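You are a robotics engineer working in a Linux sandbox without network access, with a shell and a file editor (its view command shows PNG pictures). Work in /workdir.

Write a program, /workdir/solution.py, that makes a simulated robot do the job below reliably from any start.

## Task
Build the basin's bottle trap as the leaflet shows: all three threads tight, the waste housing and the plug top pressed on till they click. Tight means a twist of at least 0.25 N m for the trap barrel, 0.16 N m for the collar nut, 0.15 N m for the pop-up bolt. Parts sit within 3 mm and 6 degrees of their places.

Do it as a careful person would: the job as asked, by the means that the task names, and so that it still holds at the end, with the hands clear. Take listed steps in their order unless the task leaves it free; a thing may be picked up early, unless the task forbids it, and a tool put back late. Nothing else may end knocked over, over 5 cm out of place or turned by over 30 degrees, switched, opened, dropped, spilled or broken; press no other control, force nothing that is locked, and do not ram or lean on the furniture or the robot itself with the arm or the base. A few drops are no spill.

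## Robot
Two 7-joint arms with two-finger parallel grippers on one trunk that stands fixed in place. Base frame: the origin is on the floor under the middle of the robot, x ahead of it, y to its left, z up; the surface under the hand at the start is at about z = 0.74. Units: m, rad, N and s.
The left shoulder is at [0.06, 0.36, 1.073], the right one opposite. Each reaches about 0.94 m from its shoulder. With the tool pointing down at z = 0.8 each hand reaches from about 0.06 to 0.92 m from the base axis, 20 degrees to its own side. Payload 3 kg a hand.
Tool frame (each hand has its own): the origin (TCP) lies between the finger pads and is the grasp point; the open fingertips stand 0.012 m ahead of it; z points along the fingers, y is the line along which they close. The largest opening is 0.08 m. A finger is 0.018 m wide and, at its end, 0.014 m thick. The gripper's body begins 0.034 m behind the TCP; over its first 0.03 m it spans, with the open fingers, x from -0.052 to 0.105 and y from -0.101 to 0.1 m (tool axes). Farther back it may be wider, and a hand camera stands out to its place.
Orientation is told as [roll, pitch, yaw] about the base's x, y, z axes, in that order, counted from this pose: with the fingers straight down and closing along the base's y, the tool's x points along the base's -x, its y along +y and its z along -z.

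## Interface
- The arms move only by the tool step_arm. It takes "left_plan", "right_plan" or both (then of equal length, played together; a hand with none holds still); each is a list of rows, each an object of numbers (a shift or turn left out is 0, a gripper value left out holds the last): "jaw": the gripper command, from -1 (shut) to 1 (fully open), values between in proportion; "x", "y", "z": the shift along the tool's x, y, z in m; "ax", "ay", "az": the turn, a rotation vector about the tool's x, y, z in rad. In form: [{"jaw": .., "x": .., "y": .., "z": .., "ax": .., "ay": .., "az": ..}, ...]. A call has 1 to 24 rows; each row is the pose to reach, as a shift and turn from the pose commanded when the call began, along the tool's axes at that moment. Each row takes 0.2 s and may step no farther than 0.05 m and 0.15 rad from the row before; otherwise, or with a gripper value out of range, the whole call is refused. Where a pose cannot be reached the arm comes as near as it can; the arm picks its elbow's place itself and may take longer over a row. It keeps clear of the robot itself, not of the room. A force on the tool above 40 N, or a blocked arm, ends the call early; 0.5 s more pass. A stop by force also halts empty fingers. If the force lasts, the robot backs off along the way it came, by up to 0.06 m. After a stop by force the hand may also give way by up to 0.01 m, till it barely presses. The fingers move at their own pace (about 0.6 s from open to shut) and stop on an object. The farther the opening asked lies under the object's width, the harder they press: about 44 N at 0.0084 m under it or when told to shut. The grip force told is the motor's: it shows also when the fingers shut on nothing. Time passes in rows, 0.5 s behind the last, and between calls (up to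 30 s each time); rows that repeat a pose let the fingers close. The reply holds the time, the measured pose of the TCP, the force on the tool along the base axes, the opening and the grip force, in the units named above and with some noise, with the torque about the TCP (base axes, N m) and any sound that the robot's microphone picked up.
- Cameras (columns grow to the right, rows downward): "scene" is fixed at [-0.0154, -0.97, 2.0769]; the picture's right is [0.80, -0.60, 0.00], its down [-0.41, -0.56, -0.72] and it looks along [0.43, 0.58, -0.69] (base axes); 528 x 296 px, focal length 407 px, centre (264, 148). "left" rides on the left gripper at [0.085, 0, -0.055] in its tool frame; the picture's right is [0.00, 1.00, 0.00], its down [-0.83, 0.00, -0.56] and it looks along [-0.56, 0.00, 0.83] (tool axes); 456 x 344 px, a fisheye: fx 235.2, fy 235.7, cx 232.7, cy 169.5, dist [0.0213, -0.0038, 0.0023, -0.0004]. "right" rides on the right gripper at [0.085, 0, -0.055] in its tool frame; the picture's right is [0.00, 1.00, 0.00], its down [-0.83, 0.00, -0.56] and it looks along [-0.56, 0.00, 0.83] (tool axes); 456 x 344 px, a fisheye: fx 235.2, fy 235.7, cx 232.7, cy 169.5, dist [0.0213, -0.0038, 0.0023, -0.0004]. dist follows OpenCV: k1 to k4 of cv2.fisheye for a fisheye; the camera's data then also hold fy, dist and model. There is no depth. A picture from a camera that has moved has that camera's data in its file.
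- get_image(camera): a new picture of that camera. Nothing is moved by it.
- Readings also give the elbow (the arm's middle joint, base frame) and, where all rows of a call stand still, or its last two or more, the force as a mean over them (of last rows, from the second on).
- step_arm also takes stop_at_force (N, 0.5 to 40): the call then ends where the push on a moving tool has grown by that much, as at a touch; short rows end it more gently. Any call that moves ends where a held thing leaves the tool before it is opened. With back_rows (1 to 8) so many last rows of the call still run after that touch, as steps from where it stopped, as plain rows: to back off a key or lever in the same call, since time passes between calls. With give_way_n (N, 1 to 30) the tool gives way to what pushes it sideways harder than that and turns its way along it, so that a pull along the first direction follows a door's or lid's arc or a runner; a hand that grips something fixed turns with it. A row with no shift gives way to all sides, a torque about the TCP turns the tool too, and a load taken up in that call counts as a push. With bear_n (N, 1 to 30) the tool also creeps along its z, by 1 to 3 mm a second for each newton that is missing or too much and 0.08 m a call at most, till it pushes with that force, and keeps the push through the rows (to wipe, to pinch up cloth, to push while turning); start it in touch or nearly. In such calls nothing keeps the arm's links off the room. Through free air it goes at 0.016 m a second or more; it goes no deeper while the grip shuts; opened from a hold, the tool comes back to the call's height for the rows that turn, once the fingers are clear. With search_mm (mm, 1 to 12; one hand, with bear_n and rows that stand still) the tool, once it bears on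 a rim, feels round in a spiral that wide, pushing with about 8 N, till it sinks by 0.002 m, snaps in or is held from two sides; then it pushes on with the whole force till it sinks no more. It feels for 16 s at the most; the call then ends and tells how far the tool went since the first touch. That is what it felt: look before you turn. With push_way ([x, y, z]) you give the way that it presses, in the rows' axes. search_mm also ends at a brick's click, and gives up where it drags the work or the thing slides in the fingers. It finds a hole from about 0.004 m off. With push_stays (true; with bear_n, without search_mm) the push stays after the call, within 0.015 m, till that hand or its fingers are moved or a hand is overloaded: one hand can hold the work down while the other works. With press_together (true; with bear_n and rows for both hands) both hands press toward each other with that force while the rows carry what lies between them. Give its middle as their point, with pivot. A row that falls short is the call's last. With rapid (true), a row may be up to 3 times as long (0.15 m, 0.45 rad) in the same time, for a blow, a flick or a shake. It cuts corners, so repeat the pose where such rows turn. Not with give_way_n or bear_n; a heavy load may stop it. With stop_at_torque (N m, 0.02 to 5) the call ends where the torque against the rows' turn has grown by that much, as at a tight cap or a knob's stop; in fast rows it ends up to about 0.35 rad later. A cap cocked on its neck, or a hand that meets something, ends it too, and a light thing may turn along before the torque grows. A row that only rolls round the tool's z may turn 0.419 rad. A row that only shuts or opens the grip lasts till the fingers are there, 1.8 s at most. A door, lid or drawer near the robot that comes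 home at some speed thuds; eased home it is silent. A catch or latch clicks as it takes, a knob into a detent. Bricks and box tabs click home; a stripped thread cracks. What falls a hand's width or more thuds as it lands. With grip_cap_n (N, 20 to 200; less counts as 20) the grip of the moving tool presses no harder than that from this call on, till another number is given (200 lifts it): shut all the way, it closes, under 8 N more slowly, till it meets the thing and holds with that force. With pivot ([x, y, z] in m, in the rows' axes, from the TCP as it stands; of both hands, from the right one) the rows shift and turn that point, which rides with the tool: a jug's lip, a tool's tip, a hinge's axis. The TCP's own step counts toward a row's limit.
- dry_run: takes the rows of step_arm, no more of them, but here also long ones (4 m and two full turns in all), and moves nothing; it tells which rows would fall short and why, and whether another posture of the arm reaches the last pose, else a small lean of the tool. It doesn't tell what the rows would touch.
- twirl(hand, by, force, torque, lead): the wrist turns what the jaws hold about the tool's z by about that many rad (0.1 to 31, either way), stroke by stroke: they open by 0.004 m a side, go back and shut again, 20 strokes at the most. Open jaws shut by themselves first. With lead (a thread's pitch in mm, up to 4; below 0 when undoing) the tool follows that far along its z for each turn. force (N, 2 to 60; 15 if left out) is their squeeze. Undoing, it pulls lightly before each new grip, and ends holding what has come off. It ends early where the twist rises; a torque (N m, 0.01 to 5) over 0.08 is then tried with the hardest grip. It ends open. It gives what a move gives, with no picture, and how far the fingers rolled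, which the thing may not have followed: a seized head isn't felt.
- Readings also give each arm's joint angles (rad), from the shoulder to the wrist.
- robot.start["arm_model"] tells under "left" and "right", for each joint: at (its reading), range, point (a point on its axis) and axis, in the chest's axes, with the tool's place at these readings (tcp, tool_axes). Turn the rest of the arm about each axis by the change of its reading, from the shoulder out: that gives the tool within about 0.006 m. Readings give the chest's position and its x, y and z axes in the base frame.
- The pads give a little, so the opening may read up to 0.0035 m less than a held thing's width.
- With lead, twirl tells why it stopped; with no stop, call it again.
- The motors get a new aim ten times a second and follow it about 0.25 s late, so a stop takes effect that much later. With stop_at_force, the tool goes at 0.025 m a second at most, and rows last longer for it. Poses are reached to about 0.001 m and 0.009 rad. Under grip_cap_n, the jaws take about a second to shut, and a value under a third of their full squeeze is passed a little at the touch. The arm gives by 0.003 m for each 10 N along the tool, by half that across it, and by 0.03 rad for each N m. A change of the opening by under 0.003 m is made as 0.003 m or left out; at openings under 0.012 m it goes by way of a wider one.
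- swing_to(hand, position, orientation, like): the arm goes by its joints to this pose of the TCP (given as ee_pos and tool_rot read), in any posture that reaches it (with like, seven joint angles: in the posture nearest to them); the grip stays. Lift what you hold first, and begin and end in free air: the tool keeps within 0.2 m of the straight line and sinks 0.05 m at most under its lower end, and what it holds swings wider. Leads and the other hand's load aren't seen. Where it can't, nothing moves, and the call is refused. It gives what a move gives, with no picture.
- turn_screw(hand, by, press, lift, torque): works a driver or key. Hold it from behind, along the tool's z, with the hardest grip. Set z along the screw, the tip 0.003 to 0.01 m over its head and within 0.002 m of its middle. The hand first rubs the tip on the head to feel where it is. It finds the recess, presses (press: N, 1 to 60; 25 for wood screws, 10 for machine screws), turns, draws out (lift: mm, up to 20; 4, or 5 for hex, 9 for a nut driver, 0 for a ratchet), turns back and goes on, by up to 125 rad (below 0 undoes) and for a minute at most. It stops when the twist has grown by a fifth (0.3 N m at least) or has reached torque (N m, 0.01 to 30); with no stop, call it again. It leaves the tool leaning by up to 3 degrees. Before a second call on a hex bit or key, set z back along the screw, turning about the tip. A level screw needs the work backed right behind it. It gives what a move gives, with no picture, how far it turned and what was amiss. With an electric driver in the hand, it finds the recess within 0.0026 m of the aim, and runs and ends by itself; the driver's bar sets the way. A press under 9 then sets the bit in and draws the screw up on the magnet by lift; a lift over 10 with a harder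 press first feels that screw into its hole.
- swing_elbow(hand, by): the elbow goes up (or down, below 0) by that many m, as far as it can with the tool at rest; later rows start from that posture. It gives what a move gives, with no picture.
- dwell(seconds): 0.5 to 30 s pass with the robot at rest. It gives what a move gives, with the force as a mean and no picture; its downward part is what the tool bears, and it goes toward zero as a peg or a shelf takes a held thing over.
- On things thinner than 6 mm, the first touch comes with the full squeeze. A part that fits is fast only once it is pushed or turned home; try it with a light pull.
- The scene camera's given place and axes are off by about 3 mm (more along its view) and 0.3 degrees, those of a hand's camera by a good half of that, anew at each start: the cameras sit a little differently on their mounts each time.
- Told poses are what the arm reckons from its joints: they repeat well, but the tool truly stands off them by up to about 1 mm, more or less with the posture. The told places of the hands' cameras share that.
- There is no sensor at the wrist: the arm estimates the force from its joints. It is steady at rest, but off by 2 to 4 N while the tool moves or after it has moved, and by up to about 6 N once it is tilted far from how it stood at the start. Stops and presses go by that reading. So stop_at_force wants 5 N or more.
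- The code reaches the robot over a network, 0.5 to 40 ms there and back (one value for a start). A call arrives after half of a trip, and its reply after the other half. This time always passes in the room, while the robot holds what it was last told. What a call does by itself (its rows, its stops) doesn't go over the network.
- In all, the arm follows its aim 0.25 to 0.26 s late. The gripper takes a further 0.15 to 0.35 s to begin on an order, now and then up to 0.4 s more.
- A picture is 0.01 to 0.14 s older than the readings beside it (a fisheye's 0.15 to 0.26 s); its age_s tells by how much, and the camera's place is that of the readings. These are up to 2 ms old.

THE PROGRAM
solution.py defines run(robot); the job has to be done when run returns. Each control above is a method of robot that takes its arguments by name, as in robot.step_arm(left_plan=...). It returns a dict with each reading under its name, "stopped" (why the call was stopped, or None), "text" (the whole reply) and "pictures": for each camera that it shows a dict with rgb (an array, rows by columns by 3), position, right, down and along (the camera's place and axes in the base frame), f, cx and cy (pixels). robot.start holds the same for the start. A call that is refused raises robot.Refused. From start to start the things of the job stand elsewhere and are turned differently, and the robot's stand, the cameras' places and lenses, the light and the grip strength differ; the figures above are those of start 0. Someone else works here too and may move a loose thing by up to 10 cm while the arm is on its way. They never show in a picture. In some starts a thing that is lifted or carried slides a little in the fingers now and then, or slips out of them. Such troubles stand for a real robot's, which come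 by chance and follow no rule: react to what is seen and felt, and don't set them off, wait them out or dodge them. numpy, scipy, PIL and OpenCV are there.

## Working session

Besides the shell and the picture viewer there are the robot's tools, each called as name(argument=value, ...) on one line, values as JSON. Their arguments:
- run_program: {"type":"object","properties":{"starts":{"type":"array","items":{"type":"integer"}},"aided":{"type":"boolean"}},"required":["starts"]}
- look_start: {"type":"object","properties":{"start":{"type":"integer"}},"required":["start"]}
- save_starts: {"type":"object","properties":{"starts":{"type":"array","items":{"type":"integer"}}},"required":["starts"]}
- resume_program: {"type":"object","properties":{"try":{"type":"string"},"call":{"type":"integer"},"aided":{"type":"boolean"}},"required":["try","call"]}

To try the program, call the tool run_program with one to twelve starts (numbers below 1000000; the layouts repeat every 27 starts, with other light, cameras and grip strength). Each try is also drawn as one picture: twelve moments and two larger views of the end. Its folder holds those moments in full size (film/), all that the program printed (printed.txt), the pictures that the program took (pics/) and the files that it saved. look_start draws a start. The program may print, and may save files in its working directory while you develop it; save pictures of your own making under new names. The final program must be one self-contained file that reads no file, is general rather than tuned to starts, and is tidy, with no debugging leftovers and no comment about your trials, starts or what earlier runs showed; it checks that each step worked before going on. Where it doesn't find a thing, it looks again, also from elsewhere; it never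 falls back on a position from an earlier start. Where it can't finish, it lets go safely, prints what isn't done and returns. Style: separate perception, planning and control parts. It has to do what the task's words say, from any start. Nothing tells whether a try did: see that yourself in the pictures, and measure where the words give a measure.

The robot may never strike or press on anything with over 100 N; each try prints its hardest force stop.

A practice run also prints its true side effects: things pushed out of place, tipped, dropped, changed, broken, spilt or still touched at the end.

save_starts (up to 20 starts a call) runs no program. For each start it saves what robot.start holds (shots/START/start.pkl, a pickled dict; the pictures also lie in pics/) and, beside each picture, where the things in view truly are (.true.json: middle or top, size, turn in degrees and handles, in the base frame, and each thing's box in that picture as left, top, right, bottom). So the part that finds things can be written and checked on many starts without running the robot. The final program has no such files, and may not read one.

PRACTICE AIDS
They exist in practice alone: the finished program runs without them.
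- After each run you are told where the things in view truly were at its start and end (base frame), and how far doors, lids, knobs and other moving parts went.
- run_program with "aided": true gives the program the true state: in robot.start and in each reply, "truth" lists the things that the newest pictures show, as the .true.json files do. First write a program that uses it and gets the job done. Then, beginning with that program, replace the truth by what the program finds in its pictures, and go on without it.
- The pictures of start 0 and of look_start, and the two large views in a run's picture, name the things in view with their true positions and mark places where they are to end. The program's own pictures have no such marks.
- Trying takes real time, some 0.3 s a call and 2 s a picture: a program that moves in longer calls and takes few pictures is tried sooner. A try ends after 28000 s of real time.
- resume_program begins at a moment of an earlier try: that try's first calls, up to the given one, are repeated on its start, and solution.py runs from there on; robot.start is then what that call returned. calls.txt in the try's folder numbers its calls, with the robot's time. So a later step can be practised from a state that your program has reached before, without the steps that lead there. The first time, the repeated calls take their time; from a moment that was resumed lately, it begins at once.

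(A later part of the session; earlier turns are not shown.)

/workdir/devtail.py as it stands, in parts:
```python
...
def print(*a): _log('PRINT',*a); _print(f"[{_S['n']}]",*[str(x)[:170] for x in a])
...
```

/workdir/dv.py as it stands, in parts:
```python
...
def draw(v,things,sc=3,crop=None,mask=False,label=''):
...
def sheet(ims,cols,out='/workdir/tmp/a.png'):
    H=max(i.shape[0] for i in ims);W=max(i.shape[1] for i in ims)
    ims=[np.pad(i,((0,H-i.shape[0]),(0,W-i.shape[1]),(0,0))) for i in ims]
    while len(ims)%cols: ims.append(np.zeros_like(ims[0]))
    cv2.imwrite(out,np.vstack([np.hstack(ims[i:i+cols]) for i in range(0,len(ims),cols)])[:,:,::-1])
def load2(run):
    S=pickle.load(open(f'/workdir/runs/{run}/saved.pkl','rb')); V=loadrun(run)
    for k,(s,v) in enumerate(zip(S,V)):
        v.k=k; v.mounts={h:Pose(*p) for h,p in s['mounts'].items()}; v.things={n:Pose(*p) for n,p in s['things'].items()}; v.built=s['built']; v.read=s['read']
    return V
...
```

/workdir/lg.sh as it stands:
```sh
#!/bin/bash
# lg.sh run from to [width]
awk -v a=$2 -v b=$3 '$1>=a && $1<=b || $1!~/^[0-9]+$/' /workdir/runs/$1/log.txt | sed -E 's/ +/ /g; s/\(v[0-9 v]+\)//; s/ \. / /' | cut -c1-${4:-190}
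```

```bash
cd /workdir; ./lg.sh 058_start350 70 118 170 | grep 'travel\|STOP\|take\|TEXT'; ./lg.sh 058_start350 185 300 200 | grep -v 'travel\|_leave\|look_at\|swing' | head -50; python - <<'EOF'
exec(open('/workdir/dv.py').read())
V=load2('058_start350')
for v in V[:50]:
    t=v.raw.get('base'); print(v.k,v.name,t and t['centre'], end=' | ')
sheet([draw(V[k],{},1.4,label=f'{k} {V[k].name}') for k in (13,14,15,18,21,22)],3)
EOF
```

```text
 70 117 travel right <735.7 -108.9 836.6 t180.0 x-165> 0.08
 74 122 travel right <741.2 -112.1 836.6 t180.0 x-75> 0.08
 77 126 travel right <807.8 -130.9 777.1 t180.0 x165> 0.08
 80 132 travel right <739.7 -49.9 798.4 t170.0 x-90> 0.08
 84 140 travel right <768.6 -120.5 865.5 t180.0 x-15> 0.0154 (bolt)
 87 144 STOPPED stopped in row 4 (right hand): the held thing left the tool; the commanded pose is now the measured one
 89 147 travel right <753.8 -165.6 930.2 t180.0 x-75> 0.08
 93 150 travel right <686.7 -126.8 930.2 t180.0 x-165> 0.08
 96 154 travel right <734.6 -114.0 836.9 t180.0 x-165> 0.08
 99 157 travel right <740.1 -117.2 836.9 t180.0 x-75> 0.08
 102 161 travel right <807.5 -131.1 777.1 t180.0 x165> 0.08
 105 167 travel right <739.3 -50.2 798.4 t170.0 x-90> 0.08
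 109 174 travel right <768.3 -120.9 865.5 t180.0 x165> 0.0154 (bolt)
 113 184 travel right <768.3 -120.9 815.5 t180.0 x165> 0.0154 (bolt)
 117 187 take right bolt G<7.0 -0.0 60.0 t90.0 x-0>w0.008
 118 189 STOPPED stopped in row 4 (right hand): the held thing left the tool; the commanded pose is now the measured one
 118 189 travel right <685.6 -98.6 930.2 t180.0 x165> 0.08
 185 286 grip right 0.0216 200 -> None w0.0208 f34.8 
 187 288 fit_held bolt <-39.0 0.0 3.0 t90.0 x104>  -> (0.2982 <-39.0 0.0 2.7 t89.6 x0>) d[0.0, 0.0, -0.0003] a0.007 mid[0.759, -0.3079, 0.7892] TRUTH [0.76, -0.309, 0.79] t90 y58.0 
 187 288 hold_as right <-39.0 0.0 2.7 t89.6 x0>
 187 288 set_down right [96]
 191 295 feel right <746.2 -351.5 755.4 t179.6 x-31> 0.003 -> 0.005807 at<746.6 -351.9 761.2 t179.3 x-31> F[0.2, -1.5, 2.5] 
 191 295 let_go right 0.0306
 194 298 refit bolt <713.3 -331.7 758.5 t90.0 x149>  -> (0.6028 <713.8 -332.7 758.5 t90.0 x-134>) mid[0.7392, -0.3487, 0.7585] TRUTH [0.74, -0.348, 0.759] t90 y59.0 
 194 298 ===== sieve real604 cpu63
 194 298 inspect sieve
 194 298 to_trap sieve -> Carry(0.3 left G<-0.4 -0.2 61.1 t172.0 x-150>w0.008) 
 202 315 refit sieve <778.9 47.3 748.3 t0.0 x0>  -> (0.6745 <778.7 47.9 748.0 t0.0 x0>) mid[0.7787, 0.0479, 0.777] TRUTH [0.78, 0.048, 0.777] t0 y-81.0 
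 205 317 refit sieve <778.7 47.9 748.0 t0.0 x0>  -> (0.643 <779.0 48.2 748.1 t0.0 x0>) mid[0.779, 0.0482, 0.7771] TRUTH [0.78, 0.048, 0.777] t0 y-81.0 
 205 317 take left sieve G<-0.4 -0.2 61.1 t172.0 x-150>w0.008
 207 321 feel left <778.6 47.9 809.2 t172.0 x-150> -> 0.0003674 at<778.6 48.3 809.1 t172.1 x-150> F[-0.4, -2.0, 1.7] 
 208 322 grip left 0.008 200 -> None w0.0071 f34.7 
 210 324 fit_held sieve <8.1 -0.0 60.6 t172.0 x-150>  -> (0.5373 <8.0 -0.1 60.3 t172.0 x-150>) d[-0.0001, -0.0001, -0.0003] a0.001 mid[0.779, 0.0485, 0.8067] TRUTH [0.779, 0.049, 0.807] t1 y-82.0 
 210 324 hold_as left <8.0 -0.1 60.3 t172.0 x-150>
 210 324 put_on left sieve [24]
 216 331 fit_held sieve <8.0 -0.1 60.3 t172.0 x-150>  -> (0.5574 <8.0 -0.2 60.1 t171.9 x-150>) d[0.0, -0.0001, -0.0002] a0.002 mid[0.7389, -0.0303, 0.8552] TRUTH [0.739, -0.03, 0.855] t1 y-82.0 
 216 331 hold_as left <8.0 -0.2 60.1 t171.9 x-150>
 216 331 fit_slid sieve <8.0 -0.1 60.3 t172.0 x-150>  -> (0.5578 <8.3 -0.3 59.7 t171.7 x-150>) d[0.0003, -0.0002, -0.0006] a0.005 mid[0.7388, -0.0305, 0.8555] TRUTH [0.739, -0.03, 0.855] t1 y-82.0 
 216 331 aim_at base  ((sieve <739.1 -31.1 827.4 t0.5 x-45>) (sieve <738.8 -30.4 826.2 t0.2 x-0>)) -> False <739.0 -30.6 748.2 t0.0 x-0>TRUTH [0.817, -0.097, 0.776] t0 y13.0 
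 216 331 lower left <738.5 -30.7 822.6 t171.9 x-150> 0.04197 0.001
 217 334 feel left <738.5 -30.7 867.6 t171.9 x-150> -> 0.0008606 at<739.0 -31.1 867.0 t172.1 x-150> F[0.1, 0.2, 1.4] 
 219 339 feel left <738.5 -30.7 818.6 t171.9 x-150> 0.003 -> 0.00166 at<738.5 -32.1 819.6 t171.7 x-150> F[0.1, -0.6, 0.8] 
 219 339 sink left <738.5 -30.7 822.6 t171.9 x-150> 0.04497 0.004 -> -0.003049 
 219 339 let_go left 0.0125
 227 352 fit_on_trap sieve  -> (0.5002 <739.7 -30.9 747.0 t1.0 x0>) mid[0.7392, -0.0306, 0.776] TRUTH [0.739, -0.031, 0.777] t0 y-85.0 
 233 360 fit_on_trap sieve  -> (0.5241 <739.6 -30.5 747.3 t0.9 x-0>) mid[0.7391, -0.0305, 0.7763] TRUTH [0.739, -0.031, 0.777] t0 y-85.0 
 233 360 PRINT While fitting the sieve: the sieve does not sit right on the trap
 233 360 recover
 233 360 relocate sieve <739.6 -30.5 747.3 t0.9 x-0>
 242 373 fit_on_trap sieve  -> (0.5025 <738.1 -30.7 747.6 t0.6 x0>) mid[0.7384, -0.0308, 0.7766] TRUTH [0.739, -0.031, 0.777] t0 y-85.0 
 242 373 ===== sieve real694 cpu69
 249 384 fit_on_trap sieve  -> (0.3329 <738.9 -30.5 750.5 t0.1 x-0>) mid[0.7389, -0.0305, 0.7795] TRUTH [0.739, -0.031, 0.777] t0 y-85.0 
 255 392 fit_on_trap sieve  -> (0.4133 <738.8 -30.6 750.0 t0.0 x-0>) mid[0.7388, -0.0306, 0.779] TRUTH [0.739, -0.031, 0.777] t0 y-85.0 
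 255 392 ===== seal real714 cpu71
 255 392 inspect seal
 255 392 to_trap seal -> Carry(0.0 left G<0.0 27.2 14.0 t180.0 x180>w0.0036) 
 259 399 refit seal <671.3 104.6 756.7 t0.0 x-0>  -> (0.7245 <671.1 104.7 756.7 t0.0 x-0>) mid[0.6711, 0.1047, 0.7591] TRUTH [0.672, 0.105, 0.759] t0 y-90.0 
 262 401 refit seal <671.1 104.7 756.7 t0.0 x-0>  -> (0.7392 <671.6 105.2 756.7 t0.0 x-0>) mid[0.6716, 0.1052, 0.7591] TRUTH [0.672, 0.105, 0.759] t0 y-90.0 
 262 401 take left seal G<0.0 27.2 14.0 t180.0 x180>w0.0036
 265 407 feel left <671.6 132.4 770.7 t180.0 x180> -> 0.0006981 at<671.5 132.4 770.0 t179.7 x180> F[-1.0, -1.3, -0.8] 
 267 409 grip left 0.0036 20 -> None w0.0037 f21.4 
 269 411 fit_held seal <0.0 -27.2 14.0 t180.0 x180>  -> (0.7272 <0.1 -26.8 14.2 t179.8 x-180>) d[0.0001, 0.0004, 0.0002] a0.003 mid[0.671, 0.1053, 0.7889] TRUTH [0.672, 0.106, 0.789] t0 y-94.0 
 269 411 hold_as left <0.1 -26.8 14.2 t179.8 x-180>
 269 411 put_on left seal [24]
 275 419 fit_held seal <0.1 -26.8 14.2 t179.8 x-180>  -> (0.6944 <0.1 -26.2 14.6 t179.7 x-180>) d[-0.0, 0.0006, 0.0004] a0.003 mid[0.7393, -0.03, 0.8321] TRUTH [0.74, -0.029, 0.832] t0 y-94.0 
 275 419 hold_as left <0.1 -26.2 14.6 t179.7 x-180>
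 275 419 fit_slid seal <0.1 -26.8 14.2 t179.8 x-180>  -> (0.6997 <-0.3 -25.8 15.4 t179.3 x-180>) d[-0.0003, 0.001, 0.0012] a0.011 mid[0.7397, -0.0296, 0.8313] TRUTH [0.74, -0.029, 0.832] t0 y-94.0 
0 5 [0.74, -0.03, 0.776] | 1 8 [0.74, -0.03, 0.776] | 2 11 [0.74, -0.03, 0.776] | 3 16 None | 4 19 [0.74, -0.03, 0.776] | 5 22 [0.74, -0.03, 0.776] | 6 25 [0.74, -0.03, 0.776] | 7 28 [0.74, -0.03, 0.776] | 8 31 [0.74, -0.03, 0.776] | 9 34 [0.74, -0.03, 0.776] | 10 39 [0.74, -0.03, 0.776] | 11 42 [0.74, -0.03, 0.776] | 12 45 [0.74, -0.03, 0.776] | 13 48 [0.74, -0.03, 0.776] | 14 52 [0.74, -0.03, 0.776] | 15 55 [0.74, -0.03, 0.776] | 16 63 [0.74, -0.03, 0.776] | 17 70 [0.74, -0.03, 0.776] | 18 74 [0.74, -0.03, 0.776] | 19 77 [0.74, -0.03, 0.776] | 20 80 [0.74, -0.03, 0.776] | 21 84 [0.74, -0.03, 0.776] | 22 93 [0.74, -0.031, 0.776] | 23 96 [0.74, -0.031, 0.776] | 24 99 [0.74, -0.031, 0.776] | 25 102 [0.74, -0.031, 0.776] | 26 105 [0.74, -0.031, 0.776] | 27 109 [0.74, -0.031, 0.776] | 28 113 [0.786, -0.124, 0.836] | 29 117 [0.788, -0.127, 0.787] | 30 122 [0.817, -0.098, 0.776] | 31 125 [0.817, -0.098, 0.776] | 32 128 [0.817, -0.098, 0.776] | 33 131 [0.817, -0.098, 0.776] | 34 135 [0.819, -0.092, 0.78] | 35 139 [0.817, -0.097, 0.776] | 36 143 [0.817, -0.097, 0.776] | 37 146 [0.817, -0.097, 0.776] | 38 153 [0.817, -0.097, 0.776] | 39 161 [0.817, -0.097, 0.776] | 40 164 [0.817, -0.097, 0.776] | 41 167 [0.817, -0.097, 0.776] | 42 170 [0.817, -0.097, 0.776] | 43 173 [0.817, -0.097, 0.776] | 44 177 [0.817, -0.097, 0.776] | 45 180 [0.817, -0.097, 0.776] | 46 187 [0.817, -0.097, 0.776] | 47 194 [0.817, -0.097, 0.776] | 48 202 [0.817, -0.097, 0.776] | 49 205 [0.817, -0.097, 0.776] | 
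```

View /workdir/tmp/a.png

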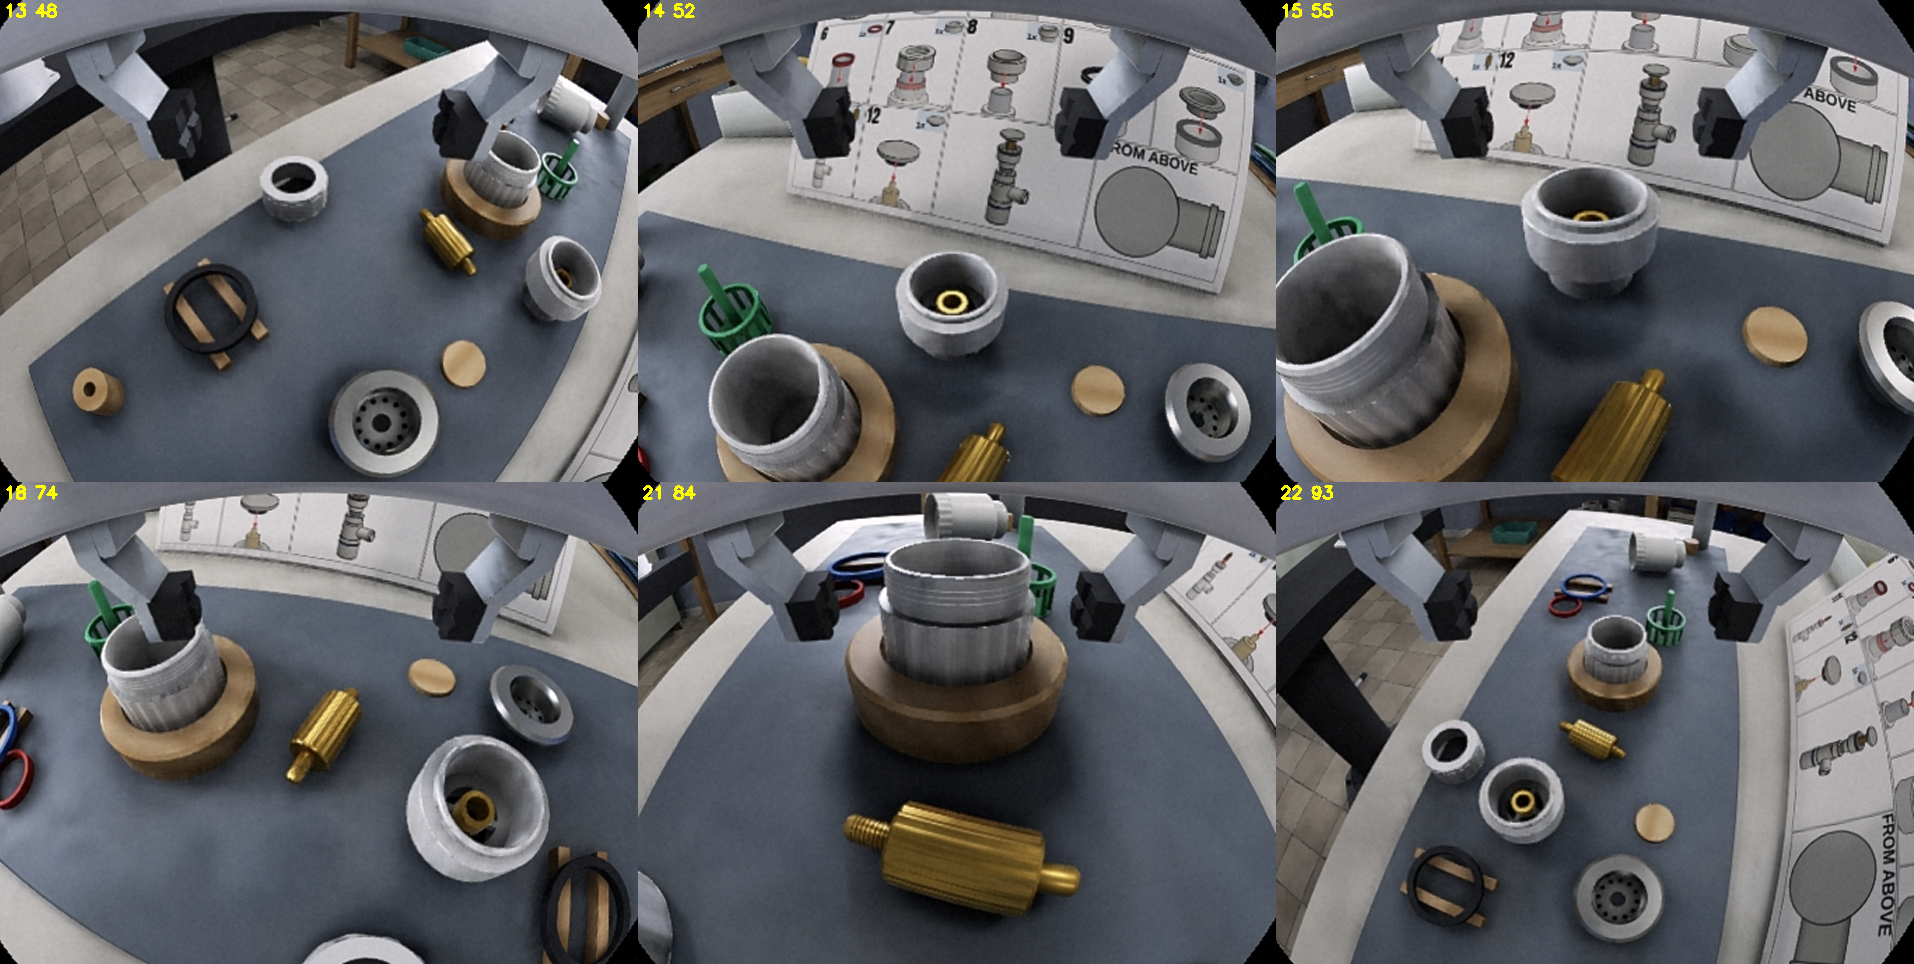

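```bash
cd /workdir; grep -h 'aim_at' runs/05[168]_start*/log.txt | sed 's/.*aim_at \([a-z]*\) ([^)]*) *\(((\)\?.*-> \(True\|False\).*/\1 \2 \3/' | sort | uniq -c; grep 'aim_at.*False' runs/05[168]_start*/log.txt | cut -c1-60; ./lg.sh 058_start345 0 360 200 | grep  'barrel\|PRINT' | grep -v travel | head -60; sed -n '/def room/,/def free_spots/p' src/40_planning.py
```

```text
      1 barrel  False
    103 barrel  True
     35 barrel (( True
      6 base  False
     28 base  True
     32 base (( False
     76 base (( True
      2 bolt  False
     61 bolt  True
      3 bolt (( False
     28 bolt (( True
     31 flange (( True
      3 housing  False
     83 housing  True
     63 housing (( True
     96 nut  True
     31 plug  True
      4 seal  True
     47 tube  True
      2 tube (( False
     99 tube (( True
      2 washer  False
      1 washer  True
runs/051_start270/log.txt: 356    628   aim_at base (v67) ->
runs/051_start270/log.txt: 848   1351  aim_at bolt (v150) ->
runs/051_start270/log.txt: 942   1511   aim_at housing (v155
runs/051_start270/log.txt: 992   1583  aim_at bolt (v161 v16
runs/051_start271/log.txt: 143    232  aim_at base (v33 v34)
runs/051_start271/log.txt: 329    536  aim_at washer (v60) -
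runs/051_start273/log.txt: 161    247  aim_at base (v37 v38)
runs/051_start273/log.txt: 826   1251   aim_at bolt (v129) -
runs/051_start274/log.txt: 163    257  aim_at base (v37 v38)
runs/051_start275/log.txt: 139    211  aim_at base (v33 v34)
runs/051_start275/log.txt: 209    332   aim_at base (v42) ->
runs/051_start276/log.txt: 148    236  aim_at base (v35 v36)
runs/051_start280/log.txt: 138    230  aim_at base (v33 v34)
runs/051_start281/log.txt: 206    318  aim_at base (v47 v48)
runs/051_start283/log.txt: 162    260  aim_at base (v37 v38)
runs/051_start289/log.txt: 142    215  aim_at base (v33 v34)
runs/051_start292/log.txt: 200    322  aim_at base (v44 v45)
runs/051_start292/log.txt: 260    433  aim_at base (v61 v62)
runs/051_start294/log.txt: 157    245  aim_at base (v37 v38)
runs/051_start294/log.txt: 418    644  aim_at washer (v73) -
runs/056_start299/log.txt: 247    410   aim_at base (v46) ->
runs/056_start304/log.txt: 241    385   aim_at base (v49) ->
runs/056_start304/log.txt:1078   1613   aim_at housing (v195
runs/056_start305/log.txt: 202    312  aim_at base (v46 v47)
runs/056_start306/log.txt: 183    304  aim_at base (v42 v43)
runs/056_start309/log.txt: 584    909   aim_at barrel (v100)
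runs/056_start311/log.txt: 189    291  aim_at base (v46 v47)
runs/056_start314/log.txt: 165    257  aim_at base (v37 v38)
runs/056_start314/log.txt: 653   1074  aim_at tube (v95 v96)
runs/056_start314/log.txt:1026   1654  aim_at bolt (v139 v14
runs/056_start315/log.txt: 136    209  aim_at base (v33 v34)
runs/056_start317/log.txt: 152    237  aim_at base (v35 v36)
runs/056_start317/log.txt: 227    360   aim_at base (v45) ->
runs/056_start322/log.txt: 164    260  aim_at base (v37 v38)
runs/056_start322/log.txt: 565    894  aim_at tube (v91 v92)
runs/058_start325/log.txt: 158    253  aim_at base (v36 v37)
runs/058_start327/log.txt: 194    301  aim_at base (v43 v44)
runs/058_start327/log.txt: 268    425   aim_at base (v52) ->
runs/058_start328/log.txt: 167    266  aim_at base (v38 v39)
runs/058_start329/log.txt: 162    265  aim_at base (v36 v37)
runs/058_start330/log.txt: 155    278  aim_at base (v35 v36)
runs/058_start330/log.txt: 244    428  aim_at base (v46 v47)
runs/058_start334/log.txt: 141    248  aim_at base (v33 v34)
runs/058_start334/log.txt: 795   1229   aim_at housing (v127
runs/058_start334/log.txt: 849   1311  aim_at bolt (v135 v13
runs/058_start335/log.txt: 216    377  aim_at base (v53 v54)
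runs/058_start343/log.txt: 143    226  aim_at base (v33 v34)
runs/058_start347/log.txt: 196    286  aim_at base (v43 v44)
runs/058_start349/log.txt: 164    257  aim_at base (v37 v38)
runs/058_start350/log.txt: 216    331  aim_at base (v51 v52)
runs/058_start350/log.txt: 275    419  aim_at base (v67 v68)
 49 56 refit barrel <589.6 80.1 768.2 t92.9 x-6>  -> (0.5515 <589.9 80.1 769.8 t93.0 x-6>) mid[0.603, 0.0426, 0.7651] TRUTH [0.603, 0.043, 0.767] t93 y-7.0 
 49 56 refit barrel <589.6 80.1 768.2 t93.0 x174>  -> (0.5135 <590.2 80.1 769.8 t93.0 x173>) mid[0.5689, 0.0465, 0.7651] TRUTH [0.603, 0.043, 0.767] t93 y-7.0 
 49 56 refit barrel <589.7 80.1 768.3 t92.8 x173>  -> (0.514 <590.2 80.1 769.8 t93.0 x173>) mid[0.5689, 0.0465, 0.7651] TRUTH [0.603, 0.043, 0.767] t93 y-7.0 
 49 56 refit barrel <589.7 80.1 768.3 t93.0 x-7>  -> (0.5514 <590.0 80.2 769.8 t93.0 x-6>) mid[0.603, 0.0426, 0.7651] TRUTH [0.603, 0.043, 0.767] t93 y-7.0 
 49 56 refit barrel <579.0 15.1 757.1 t75.1 x-12>  -> (0.4474 <579.0 15.1 757.1 t75.1 x-12>) mid[0.6037, 0.0454, 0.7657] TRUTH [0.603, 0.043, 0.767] t93 y-7.0 
 49 56 refit barrel <579.0 15.1 757.1 t93.0 x169>  -> (0.2851 <580.1 11.5 770.1 t93.0 x178>) mid[0.5643, 0.048, 0.7653] TRUTH [0.603, 0.043, 0.767] t93 y-7.0 
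 49 56 refit barrel <589.7 80.1 768.3 t92.9 x173>  -> (0.5133 <590.2 80.1 769.8 t93.0 x173>) mid[0.5689, 0.0465, 0.7651] TRUTH [0.603, 0.043, 0.767] t93 y-7.0 
 49 56 refit barrel <589.7 80.1 768.3 t93.0 x-7>  -> (0.5518 <589.9 80.2 769.8 t93.0 x-6>) mid[0.603, 0.0426, 0.7651] TRUTH [0.603, 0.043, 0.767] t93 y-7.0 
 49 56 refit barrel <589.6 80.1 768.1 t92.8 x-6>  -> (0.5514 <590.0 80.2 769.8 t93.0 x-6>) mid[0.603, 0.0426, 0.7651] TRUTH [0.603, 0.043, 0.767] t93 y-7.0 
 49 56 refit barrel <589.6 80.1 768.1 t93.0 x174>  -> (0.5139 <590.2 80.1 769.8 t93.0 x173>) mid[0.5689, 0.0465, 0.7651] TRUTH [0.603, 0.043, 0.767] t93 y-7.0 
 49 56 refit barrel <589.7 80.1 768.3 t92.8 x173>  -> (0.514 <590.2 80.1 769.8 t93.0 x173>) mid[0.5689, 0.0465, 0.7651] TRUTH [0.603, 0.043, 0.767] t93 y-7.0 
 49 56 refit barrel <589.7 80.1 768.3 t93.0 x-7>  -> (0.5515 <590.0 80.2 769.8 t93.0 x-6>) mid[0.603, 0.0426, 0.7651] TRUTH [0.603, 0.043, 0.767] t93 y-7.0 
 49 56 refit barrel <580.6 13.0 771.9 t97.4 x-10>  -> (0.3592 <581.3 11.6 770.0 t93.0 x-8>) mid[0.6029, 0.045, 0.7653] TRUTH [0.603, 0.043, 0.767] t93 y-7.0 
 49 56 refit barrel <580.6 13.0 771.9 t93.0 x170>  -> (0.3051 <583.4 8.5 769.7 t84.7 x172>) mid[0.5708, 0.0465, 0.7703] TRUTH [0.603, 0.043, 0.767] t93 y-7.0 
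 49 56 refit barrel <589.6 80.1 768.2 t92.9 x-6>  -> (0.5515 <589.9 80.2 769.8 t93.0 x-6>) mid[0.603, 0.0426, 0.7651] TRUTH [0.603, 0.043, 0.767] t93 y-7.0 
 49 56 refit barrel <589.6 80.1 768.2 t93.0 x174>  -> (0.5136 <590.2 80.1 769.8 t93.0 x173>) mid[0.5689, 0.0465, 0.7651] TRUTH [0.603, 0.043, 0.767] t93 y-7.0 
 49 56 search barrel  [0.513, -0.452] [0.968, 0.488] -> (0.3504 <591.3 7.8 763.6 t84.3 x-5>) mid[0.6123, 0.0418, 0.7656] TRUTH [0.603, 0.043, 0.767] t93 y-7.0 cpu249
 140 218 ===== barrel real1276 cpu283
 140 218 relocate barrel
 150 234 fit_on_trap barrel  -> (0.2085 <741.5 18.6 789.9 t21.0 x-117>) mid[0.7442, -0.0043, 0.8226] TRUTH [0.603, 0.043, 0.767] t93 y-7.0 cpu6
 150 234 find barrel None
 172 263 refit barrel <589.7 80.1 768.4 t92.9 x-7>  -> (0.5535 <590.1 80.1 769.8 t93.0 x-6>) mid[0.603, 0.0425, 0.7651] TRUTH [0.603, 0.043, 0.767] t93 y-7.0 
 172 263 refit barrel <589.7 80.1 768.4 t93.0 x173>  -> (0.528 <590.1 80.1 769.9 t93.0 x173>) mid[0.5687, 0.0466, 0.7651] TRUTH [0.603, 0.043, 0.767] t93 y-7.0 
 172 263 refit barrel <579.0 14.9 757.3 t75.3 x-12>  -> (0.4689 <578.9 15.1 757.2 t75.0 x-12>) mid[0.6034, 0.0455, 0.7659] TRUTH [0.603, 0.043, 0.767] t93 y-7.0 
 172 263 refit barrel <579.0 14.9 757.3 t93.0 x170>  -> (0.3263 <582.1 11.7 770.1 t93.0 x174>) mid[0.5691, 0.0493, 0.7653] TRUTH [0.603, 0.043, 0.767] t93 y-7.0 
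 172 263 refit barrel <589.8 80.1 768.5 t92.9 x173>  -> (0.5277 <590.1 80.1 769.8 t93.0 x173>) mid[0.5687, 0.0466, 0.7651] TRUTH [0.603, 0.043, 0.767] t93 y-7.0 
 172 263 refit barrel <589.8 80.1 768.5 t93.0 x-7>  -> (0.5534 <590.0 80.1 769.8 t93.0 x-6>) mid[0.603, 0.0425, 0.7651] TRUTH [0.603, 0.043, 0.767] t93 y-7.0 
 172 263 refit barrel <589.9 80.1 768.6 t93.0 x172>  -> (0.5318 <590.0 80.1 769.7 t92.8 x172>) mid[0.5702, 0.0465, 0.7607] TRUTH [0.603, 0.043, 0.767] t93 y-7.0 
 172 263 refit barrel <589.9 80.1 768.6 t93.0 x-8>  -> (0.5539 <590.1 80.1 769.8 t93.0 x-6>) mid[0.603, 0.0425, 0.7651] TRUTH [0.603, 0.043, 0.767] t93 y-7.0 
 172 263 refit barrel <589.7 80.1 768.5 t92.9 x-7>  -> (0.5533 <590.0 80.1 769.8 t93.0 x-6>) mid[0.603, 0.0425, 0.7651] TRUTH [0.603, 0.043, 0.767] t93 y-7.0 
 172 263 refit barrel <589.7 80.1 768.5 t93.0 x173>  -> (0.5271 <590.1 80.1 769.8 t93.0 x173>) mid[0.5687, 0.0466, 0.7651] TRUTH [0.603, 0.043, 0.767] t93 y-7.0 
 172 263 refit barrel <581.1 9.6 762.6 t82.2 x-7>  -> (0.4686 <579.1 14.6 757.5 t75.4 x-11>) mid[0.6034, 0.0453, 0.766] TRUTH [0.603, 0.043, 0.767] t93 y-7.0 
 172 263 refit barrel <581.1 9.6 762.6 t93.0 x174>  -> (0.3249 <582.1 11.7 770.1 t93.0 x174>) mid[0.5691, 0.0493, 0.7653] TRUTH [0.603, 0.043, 0.767] t93 y-7.0 
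 172 263 refit barrel <589.8 80.1 768.5 t93.0 x173>  -> (0.5276 <590.1 80.1 769.8 t93.0 x173>) mid[0.5687, 0.0466, 0.7651] TRUTH [0.603, 0.043, 0.767] t93 y-7.0 
 172 263 refit barrel <589.8 80.1 768.5 t93.0 x-7>  -> (0.5534 <590.0 80.1 769.8 t93.0 x-6>) mid[0.603, 0.0425, 0.7651] TRUTH [0.603, 0.043, 0.767] t93 y-7.0 
 172 263 refit barrel <589.7 80.1 768.4 t92.9 x-7>  -> (0.554 <590.0 80.1 769.8 t93.0 x-6>) mid[0.603, 0.0425, 0.7651] TRUTH [0.603, 0.043, 0.767] t93 y-7.0 
 172 263 refit barrel <589.7 80.1 768.4 t93.0 x173>  -> (0.5281 <590.1 80.1 769.8 t93.0 x173>) mid[0.5687, 0.0466, 0.7651] TRUTH [0.603, 0.043, 0.767] t93 y-7.0 
 172 263 search barrel  [0.513, -0.452] [0.968, 0.488] -> (0.36 <591.0 8.0 763.9 t84.0 x-6>) mid[0.6122, 0.0419, 0.7662] TRUTH [0.603, 0.043, 0.767] t93 y-7.0 cpu224
 194 312 refit barrel <590.1 79.8 768.0 t92.9 x-6>  -> (0.5464 <590.0 80.1 769.9 t93.0 x-6>) mid[0.6031, 0.0426, 0.7652] TRUTH [0.603, 0.043, 0.767] t93 y-7.0 
 194 312 refit barrel <590.1 79.8 768.0 t93.0 x173>  -> (0.4737 <590.1 80.0 769.9 t93.0 x173>) mid[0.5688, 0.0465, 0.7652] TRUTH [0.603, 0.043, 0.767] t93 y-7.0 
 194 312 refit barrel <580.2 12.7 757.9 t76.3 x-9>  -> (0.3044 <581.3 10.1 767.9 t76.4 x-7>) mid[0.6037, 0.0425, 0.775] TRUTH [0.603, 0.043, 0.767] t93 y-7.0 
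 194 312 refit barrel <580.2 12.7 757.9 t93.0 x172>  -> (0.3185 <579.5 11.4 770.1 t93.0 x176>) mid[0.565, 0.0484, 0.7653] TRUTH [0.603, 0.043, 0.767] t93 y-7.0 
 194 312 refit barrel <580.4 12.4 758.3 t76.5 x-8>  -> (0.3095 <581.4 10.0 767.9 t76.4 x-7>) mid[0.6037, 0.0425, 0.7749] TRUTH [0.603, 0.043, 0.767] t93 y-7.0 
 194 312 refit barrel <580.4 12.4 758.3 t93.0 x173>  -> (0.3107 <577.0 11.6 770.0 t93.0 x178>) mid[0.5613, 0.0481, 0.7653] TRUTH [0.603, 0.043, 0.767] t93 y-7.0 
 194 312 refit barrel <590.1 79.8 768.1 t92.8 x173>  -> (0.4643 <590.1 80.0 769.6 t92.4 x173>) mid[0.5685, 0.0463, 0.7691] TRUTH [0.603, 0.043, 0.767] t93 y-7.0 
 194 312 refit barrel <590.1 79.8 768.1 t93.0 x-7>  -> (0.5469 <590.0 80.1 769.9 t93.0 x-6>) mid[0.6031, 0.0426, 0.7652] TRUTH [0.603, 0.043, 0.767] t93 y-7.0 
 194 312 refit barrel <590.2 79.8 768.0 t92.9 x-7>  -> (0.5463 <590.0 80.1 769.9 t93.0 x-6>) mid[0.6031, 0.0426, 0.7652] TRUTH [0.603, 0.043, 0.767] t93 y-7.0 
 194 312 refit barrel <590.2 79.8 768.0 t93.0 x173>  -> (0.4728 <590.1 80.0 769.9 t93.0 x173>) mid[0.5688, 0.0465, 0.7652] TRUTH [0.603, 0.043, 0.767] t93 y-7.0 
 194 312 refit barrel <581.5 8.9 763.0 t82.8 x-6>  -> (0.3067 <581.3 10.1 767.9 t76.4 x-7>) mid[0.6037, 0.0425, 0.775] TRUTH [0.603, 0.043, 0.767] t93 y-7.0 
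 194 312 refit barrel <581.5 8.9 763.0 t93.0 x174>  -> (0.2974 <572.9 5.6 770.0 t93.0 x174>) mid[0.5596, 0.0431, 0.7653] TRUTH [0.603, 0.043, 0.767] t93 y-7.0 
 194 312 search barrel  [0.513, -0.452] [0.968, 0.488] -> (0.3185 <579.5 11.4 770.1 t93.0 x176>) mid[0.565, 0.0484, 0.7653] TRUTH [0.603, 0.043, 0.767] t93 y-7.0 cpu202
 194 312 PRINT While fitting the barrel: the barrel is not to be seen
 194 312 ===== barrel real1893 cpu717
 194 312 relocate barrel
 203 352 fit_on_trap barrel  -> (0.1648 <739.0 16.4 804.9 t0.5 x-35>) mid[0.7533, 0.0067, 0.841] TRUTH [0.603, 0.043, 0.767] t93 y-7.0 cpu6
 203 352 find barrel None
 227 384 refit barrel <579.8 13.0 759.1 t76.7 x-10>  -> (0.3076 <583.3 11.2 768.8 t78.0 x-7>) mid[0.6057, 0.0438, 0.7747] TRUTH [0.603, 0.043, 0.767] t93 y-7.0 
 227 384 refit barrel <579.8 13.0 759.1 t93.0 x171>  -> (0.3138 <582.4 11.3 770.1 t93.0 x174>) mid[0.5695, 0.0489, 0.7653] TRUTH [0.603, 0.043, 0.767] t93 y-7.0 
 227 384 refit barrel <586.6 12.6 761.6 t76.5 x174>  -> (0.293 <587.5 11.9 769.0 t78.5 x173>) mid[0.573, 0.0491, 0.7718] TRUTH [0.603, 0.043, 0.767] t93 y-7.0 
 227 384 refit barrel <586.6 12.6 761.6 t93.0 x-6>  -> (0.3198 <584.4 18.1 770.0 t93.0 x-5>) mid[0.6043, 0.0525, 0.7653] TRUTH [0.603, 0.043, 0.767] t93 y-7.0 
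    def room(world, points, radii, near=(), other_hand=None):
        """For rows of balls: their least distance from the floor and the things named near, and from all else."""
        tight = (points[..., 2] - radii - world.floor(points, 0.001)).min(axis=1)
        wide = np.full(len(points), 0.05)
        low, high = points.min(axis=(0, 1)), points.max(axis=(0, 1))
        for name, pose in world.things.items():
            shape, middle = SHAPES[name], world.middle(name)
            if np.linalg.norm(middle - np.clip(middle, low, high)) < shape.bound + 0.09:
                ray = points - middle
                rows, cols = np.nonzero(np.einsum("...i,...i", ray, ray) < (shape.bound + 0.025 + radii) ** 2)
                distance = shape.distance(pose.local(points[rows, cols])) - radii[cols]
                np.minimum.at(tight if name in near else wide, rows, distance + 0.0008 * (name in near))
        if other_hand:
            wide = np.minimum(wide, (hand_distance(points, *other_hand) - radii).min(axis=1) - 0.002)
        return tight, wide

    @staticmethod
    def easel_depth(world, points, radii):
        """How far rows of balls reach into the space behind the board in which the leaflet's easel may stand."""
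        if world.board is None:
            return np.zeros(len(points))
        x, y, z = np.moveaxis(world.board.local(points), 2, 0)
        depth = np.minimum.reduce([x - 0.14 - 0.3 * z, y + 0.35, 0.14 - y, 0.275 - z]) + radii
        return np.maximum(depth.max(axis=1), 0)

    def hand_room(self, world, tools, opening, near=(), other_hand=None, load=None):
        """The room round a hand at each pose, as in room, and its depth in the easel's space."""
        centres, radii = hand_probes(opening, load)
        results = []
        for first in range(0, len(tools), 100):
            points = np.array([tool(centres) for tool in tools[first:first + 100]])
            results.append((*self.room(world, points, radii, near, other_hand), self.easel_depth(world, points, radii)))
        return [np.concatenate(column) for column in zip(*results)]

    def arm_costs(self, world, hand, tools):
        """The strain on an arm at each tool pose; infinite where it doesn't reach or its forearm has no room."""
        strain, places, _ = self.arms[hand].solve(tools)
        shares = np.linspace(0, 0.5, 6)[:, None]
        forearm = places[:, 4, None] * (1 - shares) + places[:, 3, None] * shares
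        points = np.concatenate([forearm, (places[:, 4, None] + places[:, 6, None]) / 2], axis=1)
        radii = np.full(points.shape[1], 0.068)
        room = np.minimum(*self.room(world, points, radii))
        return np.where(room < 0, np.inf, strain + 100 * self.easel_depth(world, points, radii))

    def costs(self, world, hand, ways, opening, near=(), other_hand=None, slack=0.0):
        """The cost of each way, a list of tool poses of which the first and the last have to be in reach."""
        cost, alive = np.zeros(len(ways)), np.arange(len(ways))
        shoulder = self.arms[hand].shoulder
        cost[[np.linalg.norm(way[0].backed(WRIST).t - shoulder) > ARM_LENGTH for way in ways]] = np.inf
        for k in range(len(ways[0]) if ways else 0):
            alive = np.flatnonzero(np.isfinite(cost))
            if len(alive):
                tight, wide, easel = self.hand_room(world, [ways[i][k] for i in alive], opening, near, other_hand)
                here = 3 * np.maximum(1 - wide / 0.014, 0) ** 2 + 80 * easel - 500 * np.minimum(tight, 0)
                here[(np.minimum(tight, wide) < -slack) | (easel > 0.075)] = np.inf
                cost[alive] = np.maximum(cost[alive], here)
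        for k in {0, len(ways[0]) - 1} if ways else ():
            alive = np.flatnonzero(np.isfinite(cost))
            if len(alive):
                cost[alive] += self.arm_costs(world, hand, [ways[i][k] for i in alive]) / 2
        return cost + [4 * self.setbacks(hand, way) for way in ways]

    def pick_costs(self, world, hand, name, grasps):
        """The cost of going in to each grasp and of lifting the part with it."""
        pose, cost = world.things[name], np.full(len(grasps), np.inf)
        tools = [pose @ grasp.tool for grasp in grasps]
        for opening in {grasp.opening for grasp in grasps}:
            chosen = [i for i, g in enumerate(grasps) if g.opening == opening and tools[i].axis[2] < -0.55]
            ways = [[tools[i], tools[i].shifted(0.03 * Z), *map(tools[i].backed, (0.005, 0.011, 0.02, HOVER))]
                    for i in chosen]
            near = [name, *world.built] if name in world.built else [name]
            cost[chosen] = self.costs(world.changed(**{name: None}), hand, ways, opening, near)
            own = [i for i in chosen if np.isfinite(cost[i])]
            if own:
                alone = world.changed(**dict.fromkeys(set(world.things) - {name}))
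                cost[own] += np.where(self.hand_room(alone, [tools[i] for i in own], opening, near)[0] < 0, np.inf, 0)
        return cost + [grasp.cost + 0.6 * between(tool.axis, -Z) for grasp, tool in zip(grasps, tools)]

    def put_costs(self, world, hand, name, grasp, targets, slack=0.0):
        """The cost of coming down to each of the part's target poses, letting go and drawing back."""
        tools = [target @ grasp.tool for target in targets]
        rise = max(STEPS[name].entry + BOARD_Z - targets[0].t[2], 0) if world.is_at_trap(targets[0]) else 0
        ways = [[tool, tool.backed(0.025), tool.backed(HOVER), tool.shifted((rise + 0.04) * Z)] for tool in tools]
        return self.costs(world.changed(**{name: None}), hand, ways, release_opening(grasp), world.built, slack=slack)

    def carry(self, world, name, grasps, targets):
        """The cheapest way for one hand to take a part to one of the targets; None if there is none."""
        best = None
        for hand in HANDS if targets else ():
            picks, kinds = self.pick_costs(world, hand, name, grasps), {}
            for i in np.argsort(picks):
                if not np.isfinite(picks[i]) or len(kinds) >= 10 or (best and picks[i] > best.cost):
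                    break
                grasp = grasps[i]
                kind = (round(grasp.tool.R[2, 0], 2), round(grasp.tool.R[2, 1], 2), round(grasp.tool.t[2], 3),
                        np.sign(np.round(grasp.tool.t @ grasp.tool.R[:, 1], 3)))
                if kind in kinds:
                    continue
                kinds[kind] = puts = self.put_costs(world, hand, name, grasp, targets)
                if np.isfinite(puts.min()) and (best is None or picks[i] + puts.min() < best.cost):
                    best = Carry(picks[i] + puts.min(), hand, grasp, targets)
        return best

    def free_spots(self, world, name, count=4):
```

```bash
cd /workdir; ./lg.sh 058_start335 100 222 190 | grep -v '_leave\|look_at\|swing' | grep -v '   refit\|travel right' | head -90
```

```text
 100 159 fit_held seal <0.0 -27.0 13.9 t179.8 x75>  -> (0.7003 <0.1 -26.7 13.9 t179.7 x75>) d[0.0001, 0.0003, 0.0] a0.002 mid[0.739, -0.0283, 0.8348] TRUTH [0.739, -0.029, 0.836] t0 y-62.0 
 100 159 hold_as left <0.1 -26.7 13.9 t179.7 x75>
 100 159 fit_slid seal <0.0 -27.0 13.9 t179.8 x75>  -> (0.6911 <0.8 -26.1 13.3 t179.8 x75>) d[0.0008, 0.0009, -0.0006] a0.004 mid[0.7384, -0.0277, 0.8354] TRUTH [0.739, -0.029, 0.836] t0 y-6
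 100 159 aim_at base  ((seal <740.1 -29.9 831.3 t0.2 x151>) (seal <739.0 -28.3 832.4 t0.3 x106>)) -> True <739.0 -30.0 747.6 t0.4 x-0>TRUTH [0.74, -0.03, 0.776] t0 y-90.0 
 100 159 lower left <739.6 -3.2 816.0 t179.7 x-180> 0.002 inf
 101 162 feel left <739.6 -3.2 821.0 t179.7 x-180> -> 0.0007617 at<739.7 -3.9 820.8 t179.6 x180> F[0.2, -0.6, -2.9] 
 104 166 feel left <739.6 -3.2 812.0 t179.7 x-180> 0.003 -> 0.004093 at<739.8 -2.8 816.1 t179.6 x-180> F[-0.6, 0.8, 4.5] 
 104 166 sink left <739.6 -3.2 816.0 t179.7 x-180> 0.005 0.004 -> 6.733e-05 
 104 166 let_go left 0.0125
 107 170 travel left <728.8 -23.7 847.6 t180.0 x-30> 0.08
 112 179 fit_on_trap seal  -> (0.6105 <740.2 -30.5 789.2 t0.2 x-0>) mid[0.7402, -0.0305, 0.7916] TRUTH [0.74, -0.031, 0.792] t0 y-63.0 
 112 179 ===== barrel real1189 cpu264
 112 179 inspect barrel
 112 179 travel left <842.0 266.2 851.0 t162.0 x-0> 0.08
 115 182 travel left <847.6 290.7 848.2 t162.0 x120> 0.08
 118 187 refit barrel <840.6 295.2 778.7 t94.7 x38>  -> (0.6042 <842.8 296.7 777.4 t94.1 x36>) mid[0.8764, 0.2767, 0.7688] TRUTH [0.877, 0.276, 0.77] t94 y36.0 
 118 187 refit barrel <842.8 296.7 777.4 t94.1 x36>  -> (0.6039 <842.8 296.7 777.4 t94.1 x36>) mid[0.8764, 0.2767, 0.7688] TRUTH [0.877, 0.276, 0.77] t94 y36.0 
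 118 187 refit barrel <842.8 296.7 777.4 t93.0 x-144>  -> (0.4831 <843.2 296.2 777.2 t93.0 x-146>) mid[0.8494, 0.2569, 0.7725] TRUTH [0.877, 0.276, 0.77] t94 y36.0 
 118 187 to_trap barrel -> None 
 118 187 move_aside barrel
 118 187 inspect barrel
 118 187 to_free_spot -> None 
 118 187 to_free_spot -> None 
 118 187 to_free_spot -> None 
 118 187 to_free_spot -> None 
 118 187 PRINT While fitting the barrel: no hand has room there
 118 187 recover
 118 187 relocate barrel <842.8 296.7 778.0 t94.1 x36>
 118 187 find barrel <842.8 296.7 778.0 t94.1 x36>
 118 187 travel left <824.3 305.9 930.2 t180.0 x135> 0.08
 121 194 travel left <824.3 228.3 930.2 t180.0 x-135> 0.08
 124 198 refit barrel <777.6 383.3 777.5 t96.5 x84>  -> (0.417 <777.4 383.4 783.0 t93.6 x82>) mid[0.744, 0.4039, 0.775] TRUTH [0.877, 0.276, 0.77] t94 y36.0 
 124 198 refit barrel <777.6 383.3 777.5 t93.0 x-96>  -> (0.3403 <777.5 384.6 784.7 t93.5 x-96>) mid[0.7399, 0.3714, 0.7812] TRUTH [0.877, 0.276, 0.77] t94 y36.0 
 124 198 refit barrel <777.6 383.0 779.7 t93.7 x83>  -> (0.4064 <777.4 383.5 785.2 t93.5 x82>) mid[0.7439, 0.4038, 0.7768] TRUTH [0.877, 0.276, 0.77] t94 y36.0 
 124 198 refit barrel <777.6 383.0 779.7 t93.0 x-97>  -> (0.3391 <777.7 387.9 783.5 t93.5 x-96>) mid[0.7402, 0.3746, 0.7788] TRUTH [0.877, 0.276, 0.77] t94 y36.0 
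 124 198 refit barrel <842.3 296.1 776.3 t94.2 x37>  -> (0.5862 <841.1 297.2 778.1 t94.4 x36>) mid[0.8746, 0.2773, 0.7689] TRUTH [0.877, 0.276, 0.77] t94 y36.0 
 124 198 refit barrel <842.3 296.1 776.3 t93.0 x-143>  -> (0.3815 <841.2 297.3 777.5 t93.0 x-146>) mid[0.847, 0.258, 0.7727] TRUTH [0.877, 0.276, 0.77] t94 y36.0 
 124 198 refit barrel <842.5 296.0 775.9 t93.8 x-146>  -> (0.3836 <841.2 297.3 777.5 t93.0 x-146>) mid[0.8471, 0.258, 0.7727] TRUTH [0.877, 0.276, 0.77] t94 y36.0 
 124 198 refit barrel <842.5 296.0 775.9 t93.0 x34>  -> (0.5898 <841.0 297.2 778.3 t94.5 x37>) mid[0.8746, 0.2775, 0.7692] TRUTH [0.877, 0.276, 0.77] t94 y36.0 
 124 198 search barrel  [0.7331, 0.1371] [0.9931, 0.3971] -> (0.5898 <841.0 297.2 778.3 t94.5 x37>) mid[0.8746, 0.2775, 0.7692] TRUTH [0.877, 0.276, 0.77] t94 y36.0 cpu14
 124 198 ===== barrel real1228 cpu283
 124 198 inspect barrel
 124 198 travel left <841.5 247.8 848.2 t162.0 x-135> 0.08
 127 214 travel left <834.2 275.1 848.2 t162.0 x165> 0.08
 130 217 refit barrel <841.0 297.2 778.6 t94.5 x37>  -> (0.59 <841.9 296.4 777.3 t93.9 x36>) mid[0.8758, 0.2768, 0.7692] TRUTH [0.877, 0.276, 0.77] t94 y36.0 
 130 217 refit barrel <841.9 296.4 777.3 t93.9 x36>  -> (0.5893 <841.9 296.4 777.4 t93.9 x36>) mid[0.8758, 0.2768, 0.7692] TRUTH [0.877, 0.276, 0.77] t94 y36.0 
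 130 217 refit barrel <841.9 296.4 777.3 t93.0 x-144>  -> (0.3415 <842.2 296.3 777.1 t93.8 x-145>) mid[0.8483, 0.2569, 0.7733] TRUTH [0.877, 0.276, 0.77] t94 y36.0 
 130 217 to_trap barrel -> None 
 130 217 move_aside barrel
 130 217 inspect barrel
 130 217 to_free_spot -> None 
 130 217 to_free_spot -> None 
 130 217 to_free_spot -> None 
 130 217 to_free_spot -> None 
 130 217 PRINT While fitting the barrel: no hand has room there
 130 217 recover
 130 217 relocate barrel <841.9 296.4 777.9 t93.9 x36>
 130 217 find barrel <841.9 296.4 777.9 t93.9 x36>
 130 217 travel left <809.6 281.2 930.2 t180.0 x165> 0.08
 133 224 travel left <866.9 269.5 939.7 t162.0 x30> 0.08
 136 229 refit barrel <841.8 296.1 776.6 t94.7 x37>  -> (0.5714 <840.8 296.0 778.2 t94.5 x38>) mid[0.875, 0.2772, 0.7693] TRUTH [0.877, 0.276, 0.77] t94 y36.0 
 136 229 refit barrel <841.8 296.1 776.6 t93.0 x-143>  -> (0.4101 <842.3 296.1 777.5 t93.0 x-145>) mid[0.8492, 0.257, 0.7727] TRUTH [0.877, 0.276, 0.77] t94 y36.0 
 136 229 refit barrel <842.4 296.2 776.2 t94.1 x-146>  -> (0.4089 <842.2 296.1 777.5 t93.0 x-145>) mid[0.8492, 0.2569, 0.7727] TRUTH [0.877, 0.276, 0.77] t94 y36.0 
 136 229 refit barrel <842.4 296.2 776.2 t93.0 x34>  -> (0.4771 <841.2 295.9 777.5 t93.0 x37>) mid[0.8764, 0.2775, 0.7727] TRUTH [0.877, 0.276, 0.77] t94 y36.0 
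 136 229 search barrel  [0.7325, 0.137] [0.9925, 0.397] -> (0.5714 <840.8 296.0 778.2 t94.5 x38>) mid[0.875, 0.2772, 0.7693] TRUTH [0.877, 0.276, 0.77] t94 y36.0 cpu10
 136 229 ===== barrel real1265 cpu298
 136 229 inspect barrel
 136 229 travel left <845.0 257.2 850.7 t162.0 x30> 0.08
 139 241 travel left <847.9 291.6 847.9 t162.0 x120> 0.08
 142 245 refit barrel <840.8 296.0 778.3 t94.5 x38>  -> (0.5676 <842.5 296.6 777.2 t93.5 x37>) mid[0.8763, 0.2769, 0.7687] TRUTH [0.877, 0.276, 0.77] t94 y36.0 
 142 245 refit barrel <842.5 296.6 777.2 t93.5 x37>  -> (0.5679 <842.5 296.6 777.2 t93.5 x36>) mid[0.8763, 0.2769, 0.7687] TRUTH [0.877, 0.276, 0.77] t94 y36.0 
 142 245 refit barrel <842.5 296.6 777.2 t93.0 x-144>  -> (0.4592 <842.7 296.4 777.2 t93.0 x-145>) mid[0.8492, 0.2572, 0.7724] TRUTH [0.877, 0.276, 0.77] t94 y36.0 
 142 245 to_trap barrel -> None 
 142 245 move_aside barrel
 142 245 inspect barrel
 142 245 to_free_spot -> None 
 142 245 to_free_spot -> None 
 142 245 to_free_spot -> None 
 142 245 to_free_spot -> None 
 142 245 PRINT While fitting the barrel: no hand has room there
 142 245 recover
 142 245 relocate barrel <842.5 296.6 777.6 t93.5 x36>
 142 245 find barrel <842.5 296.6 777.6 t93.5 x36>
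 142 245 travel left <824.4 305.9 930.2 t180.0 x135> 0.08
 145 252 travel left <824.4 228.4 930.2 t180.0 x-135> 0.08
 148 256 refit barrel <842.2 296.0 776.6 t94.3 x37>  -> (0.6013 <841.6 296.1 778.1 t94.5 x37>) mid[0.8751, 0.2763, 0.7685] TRUTH [0.877, 0.276, 0.77] t94 y36.0 
 148 256 refit barrel <842.2 296.0 776.6 t93.0 x-144>  -> (0.3895 <841.9 296.1 777.4 t93.0 x-146>) mid[0.8476, 0.2568, 0.7727] TRUTH [0.877, 0.276, 0.77] t94 y36.0 
 148 256 search barrel  [0.7332, 0.1372] [0.9932, 0.3972] -> (0.6013 <841.6 296.1 778.1 t94.5 x37>) mid[0.8751, 0.2763, 0.7685] TRUTH [0.877, 0.276, 0.77] t94 y36.0 cpu5
 148 256 ===== barrel real1299 cpu308
 148 256 inspect barrel
```

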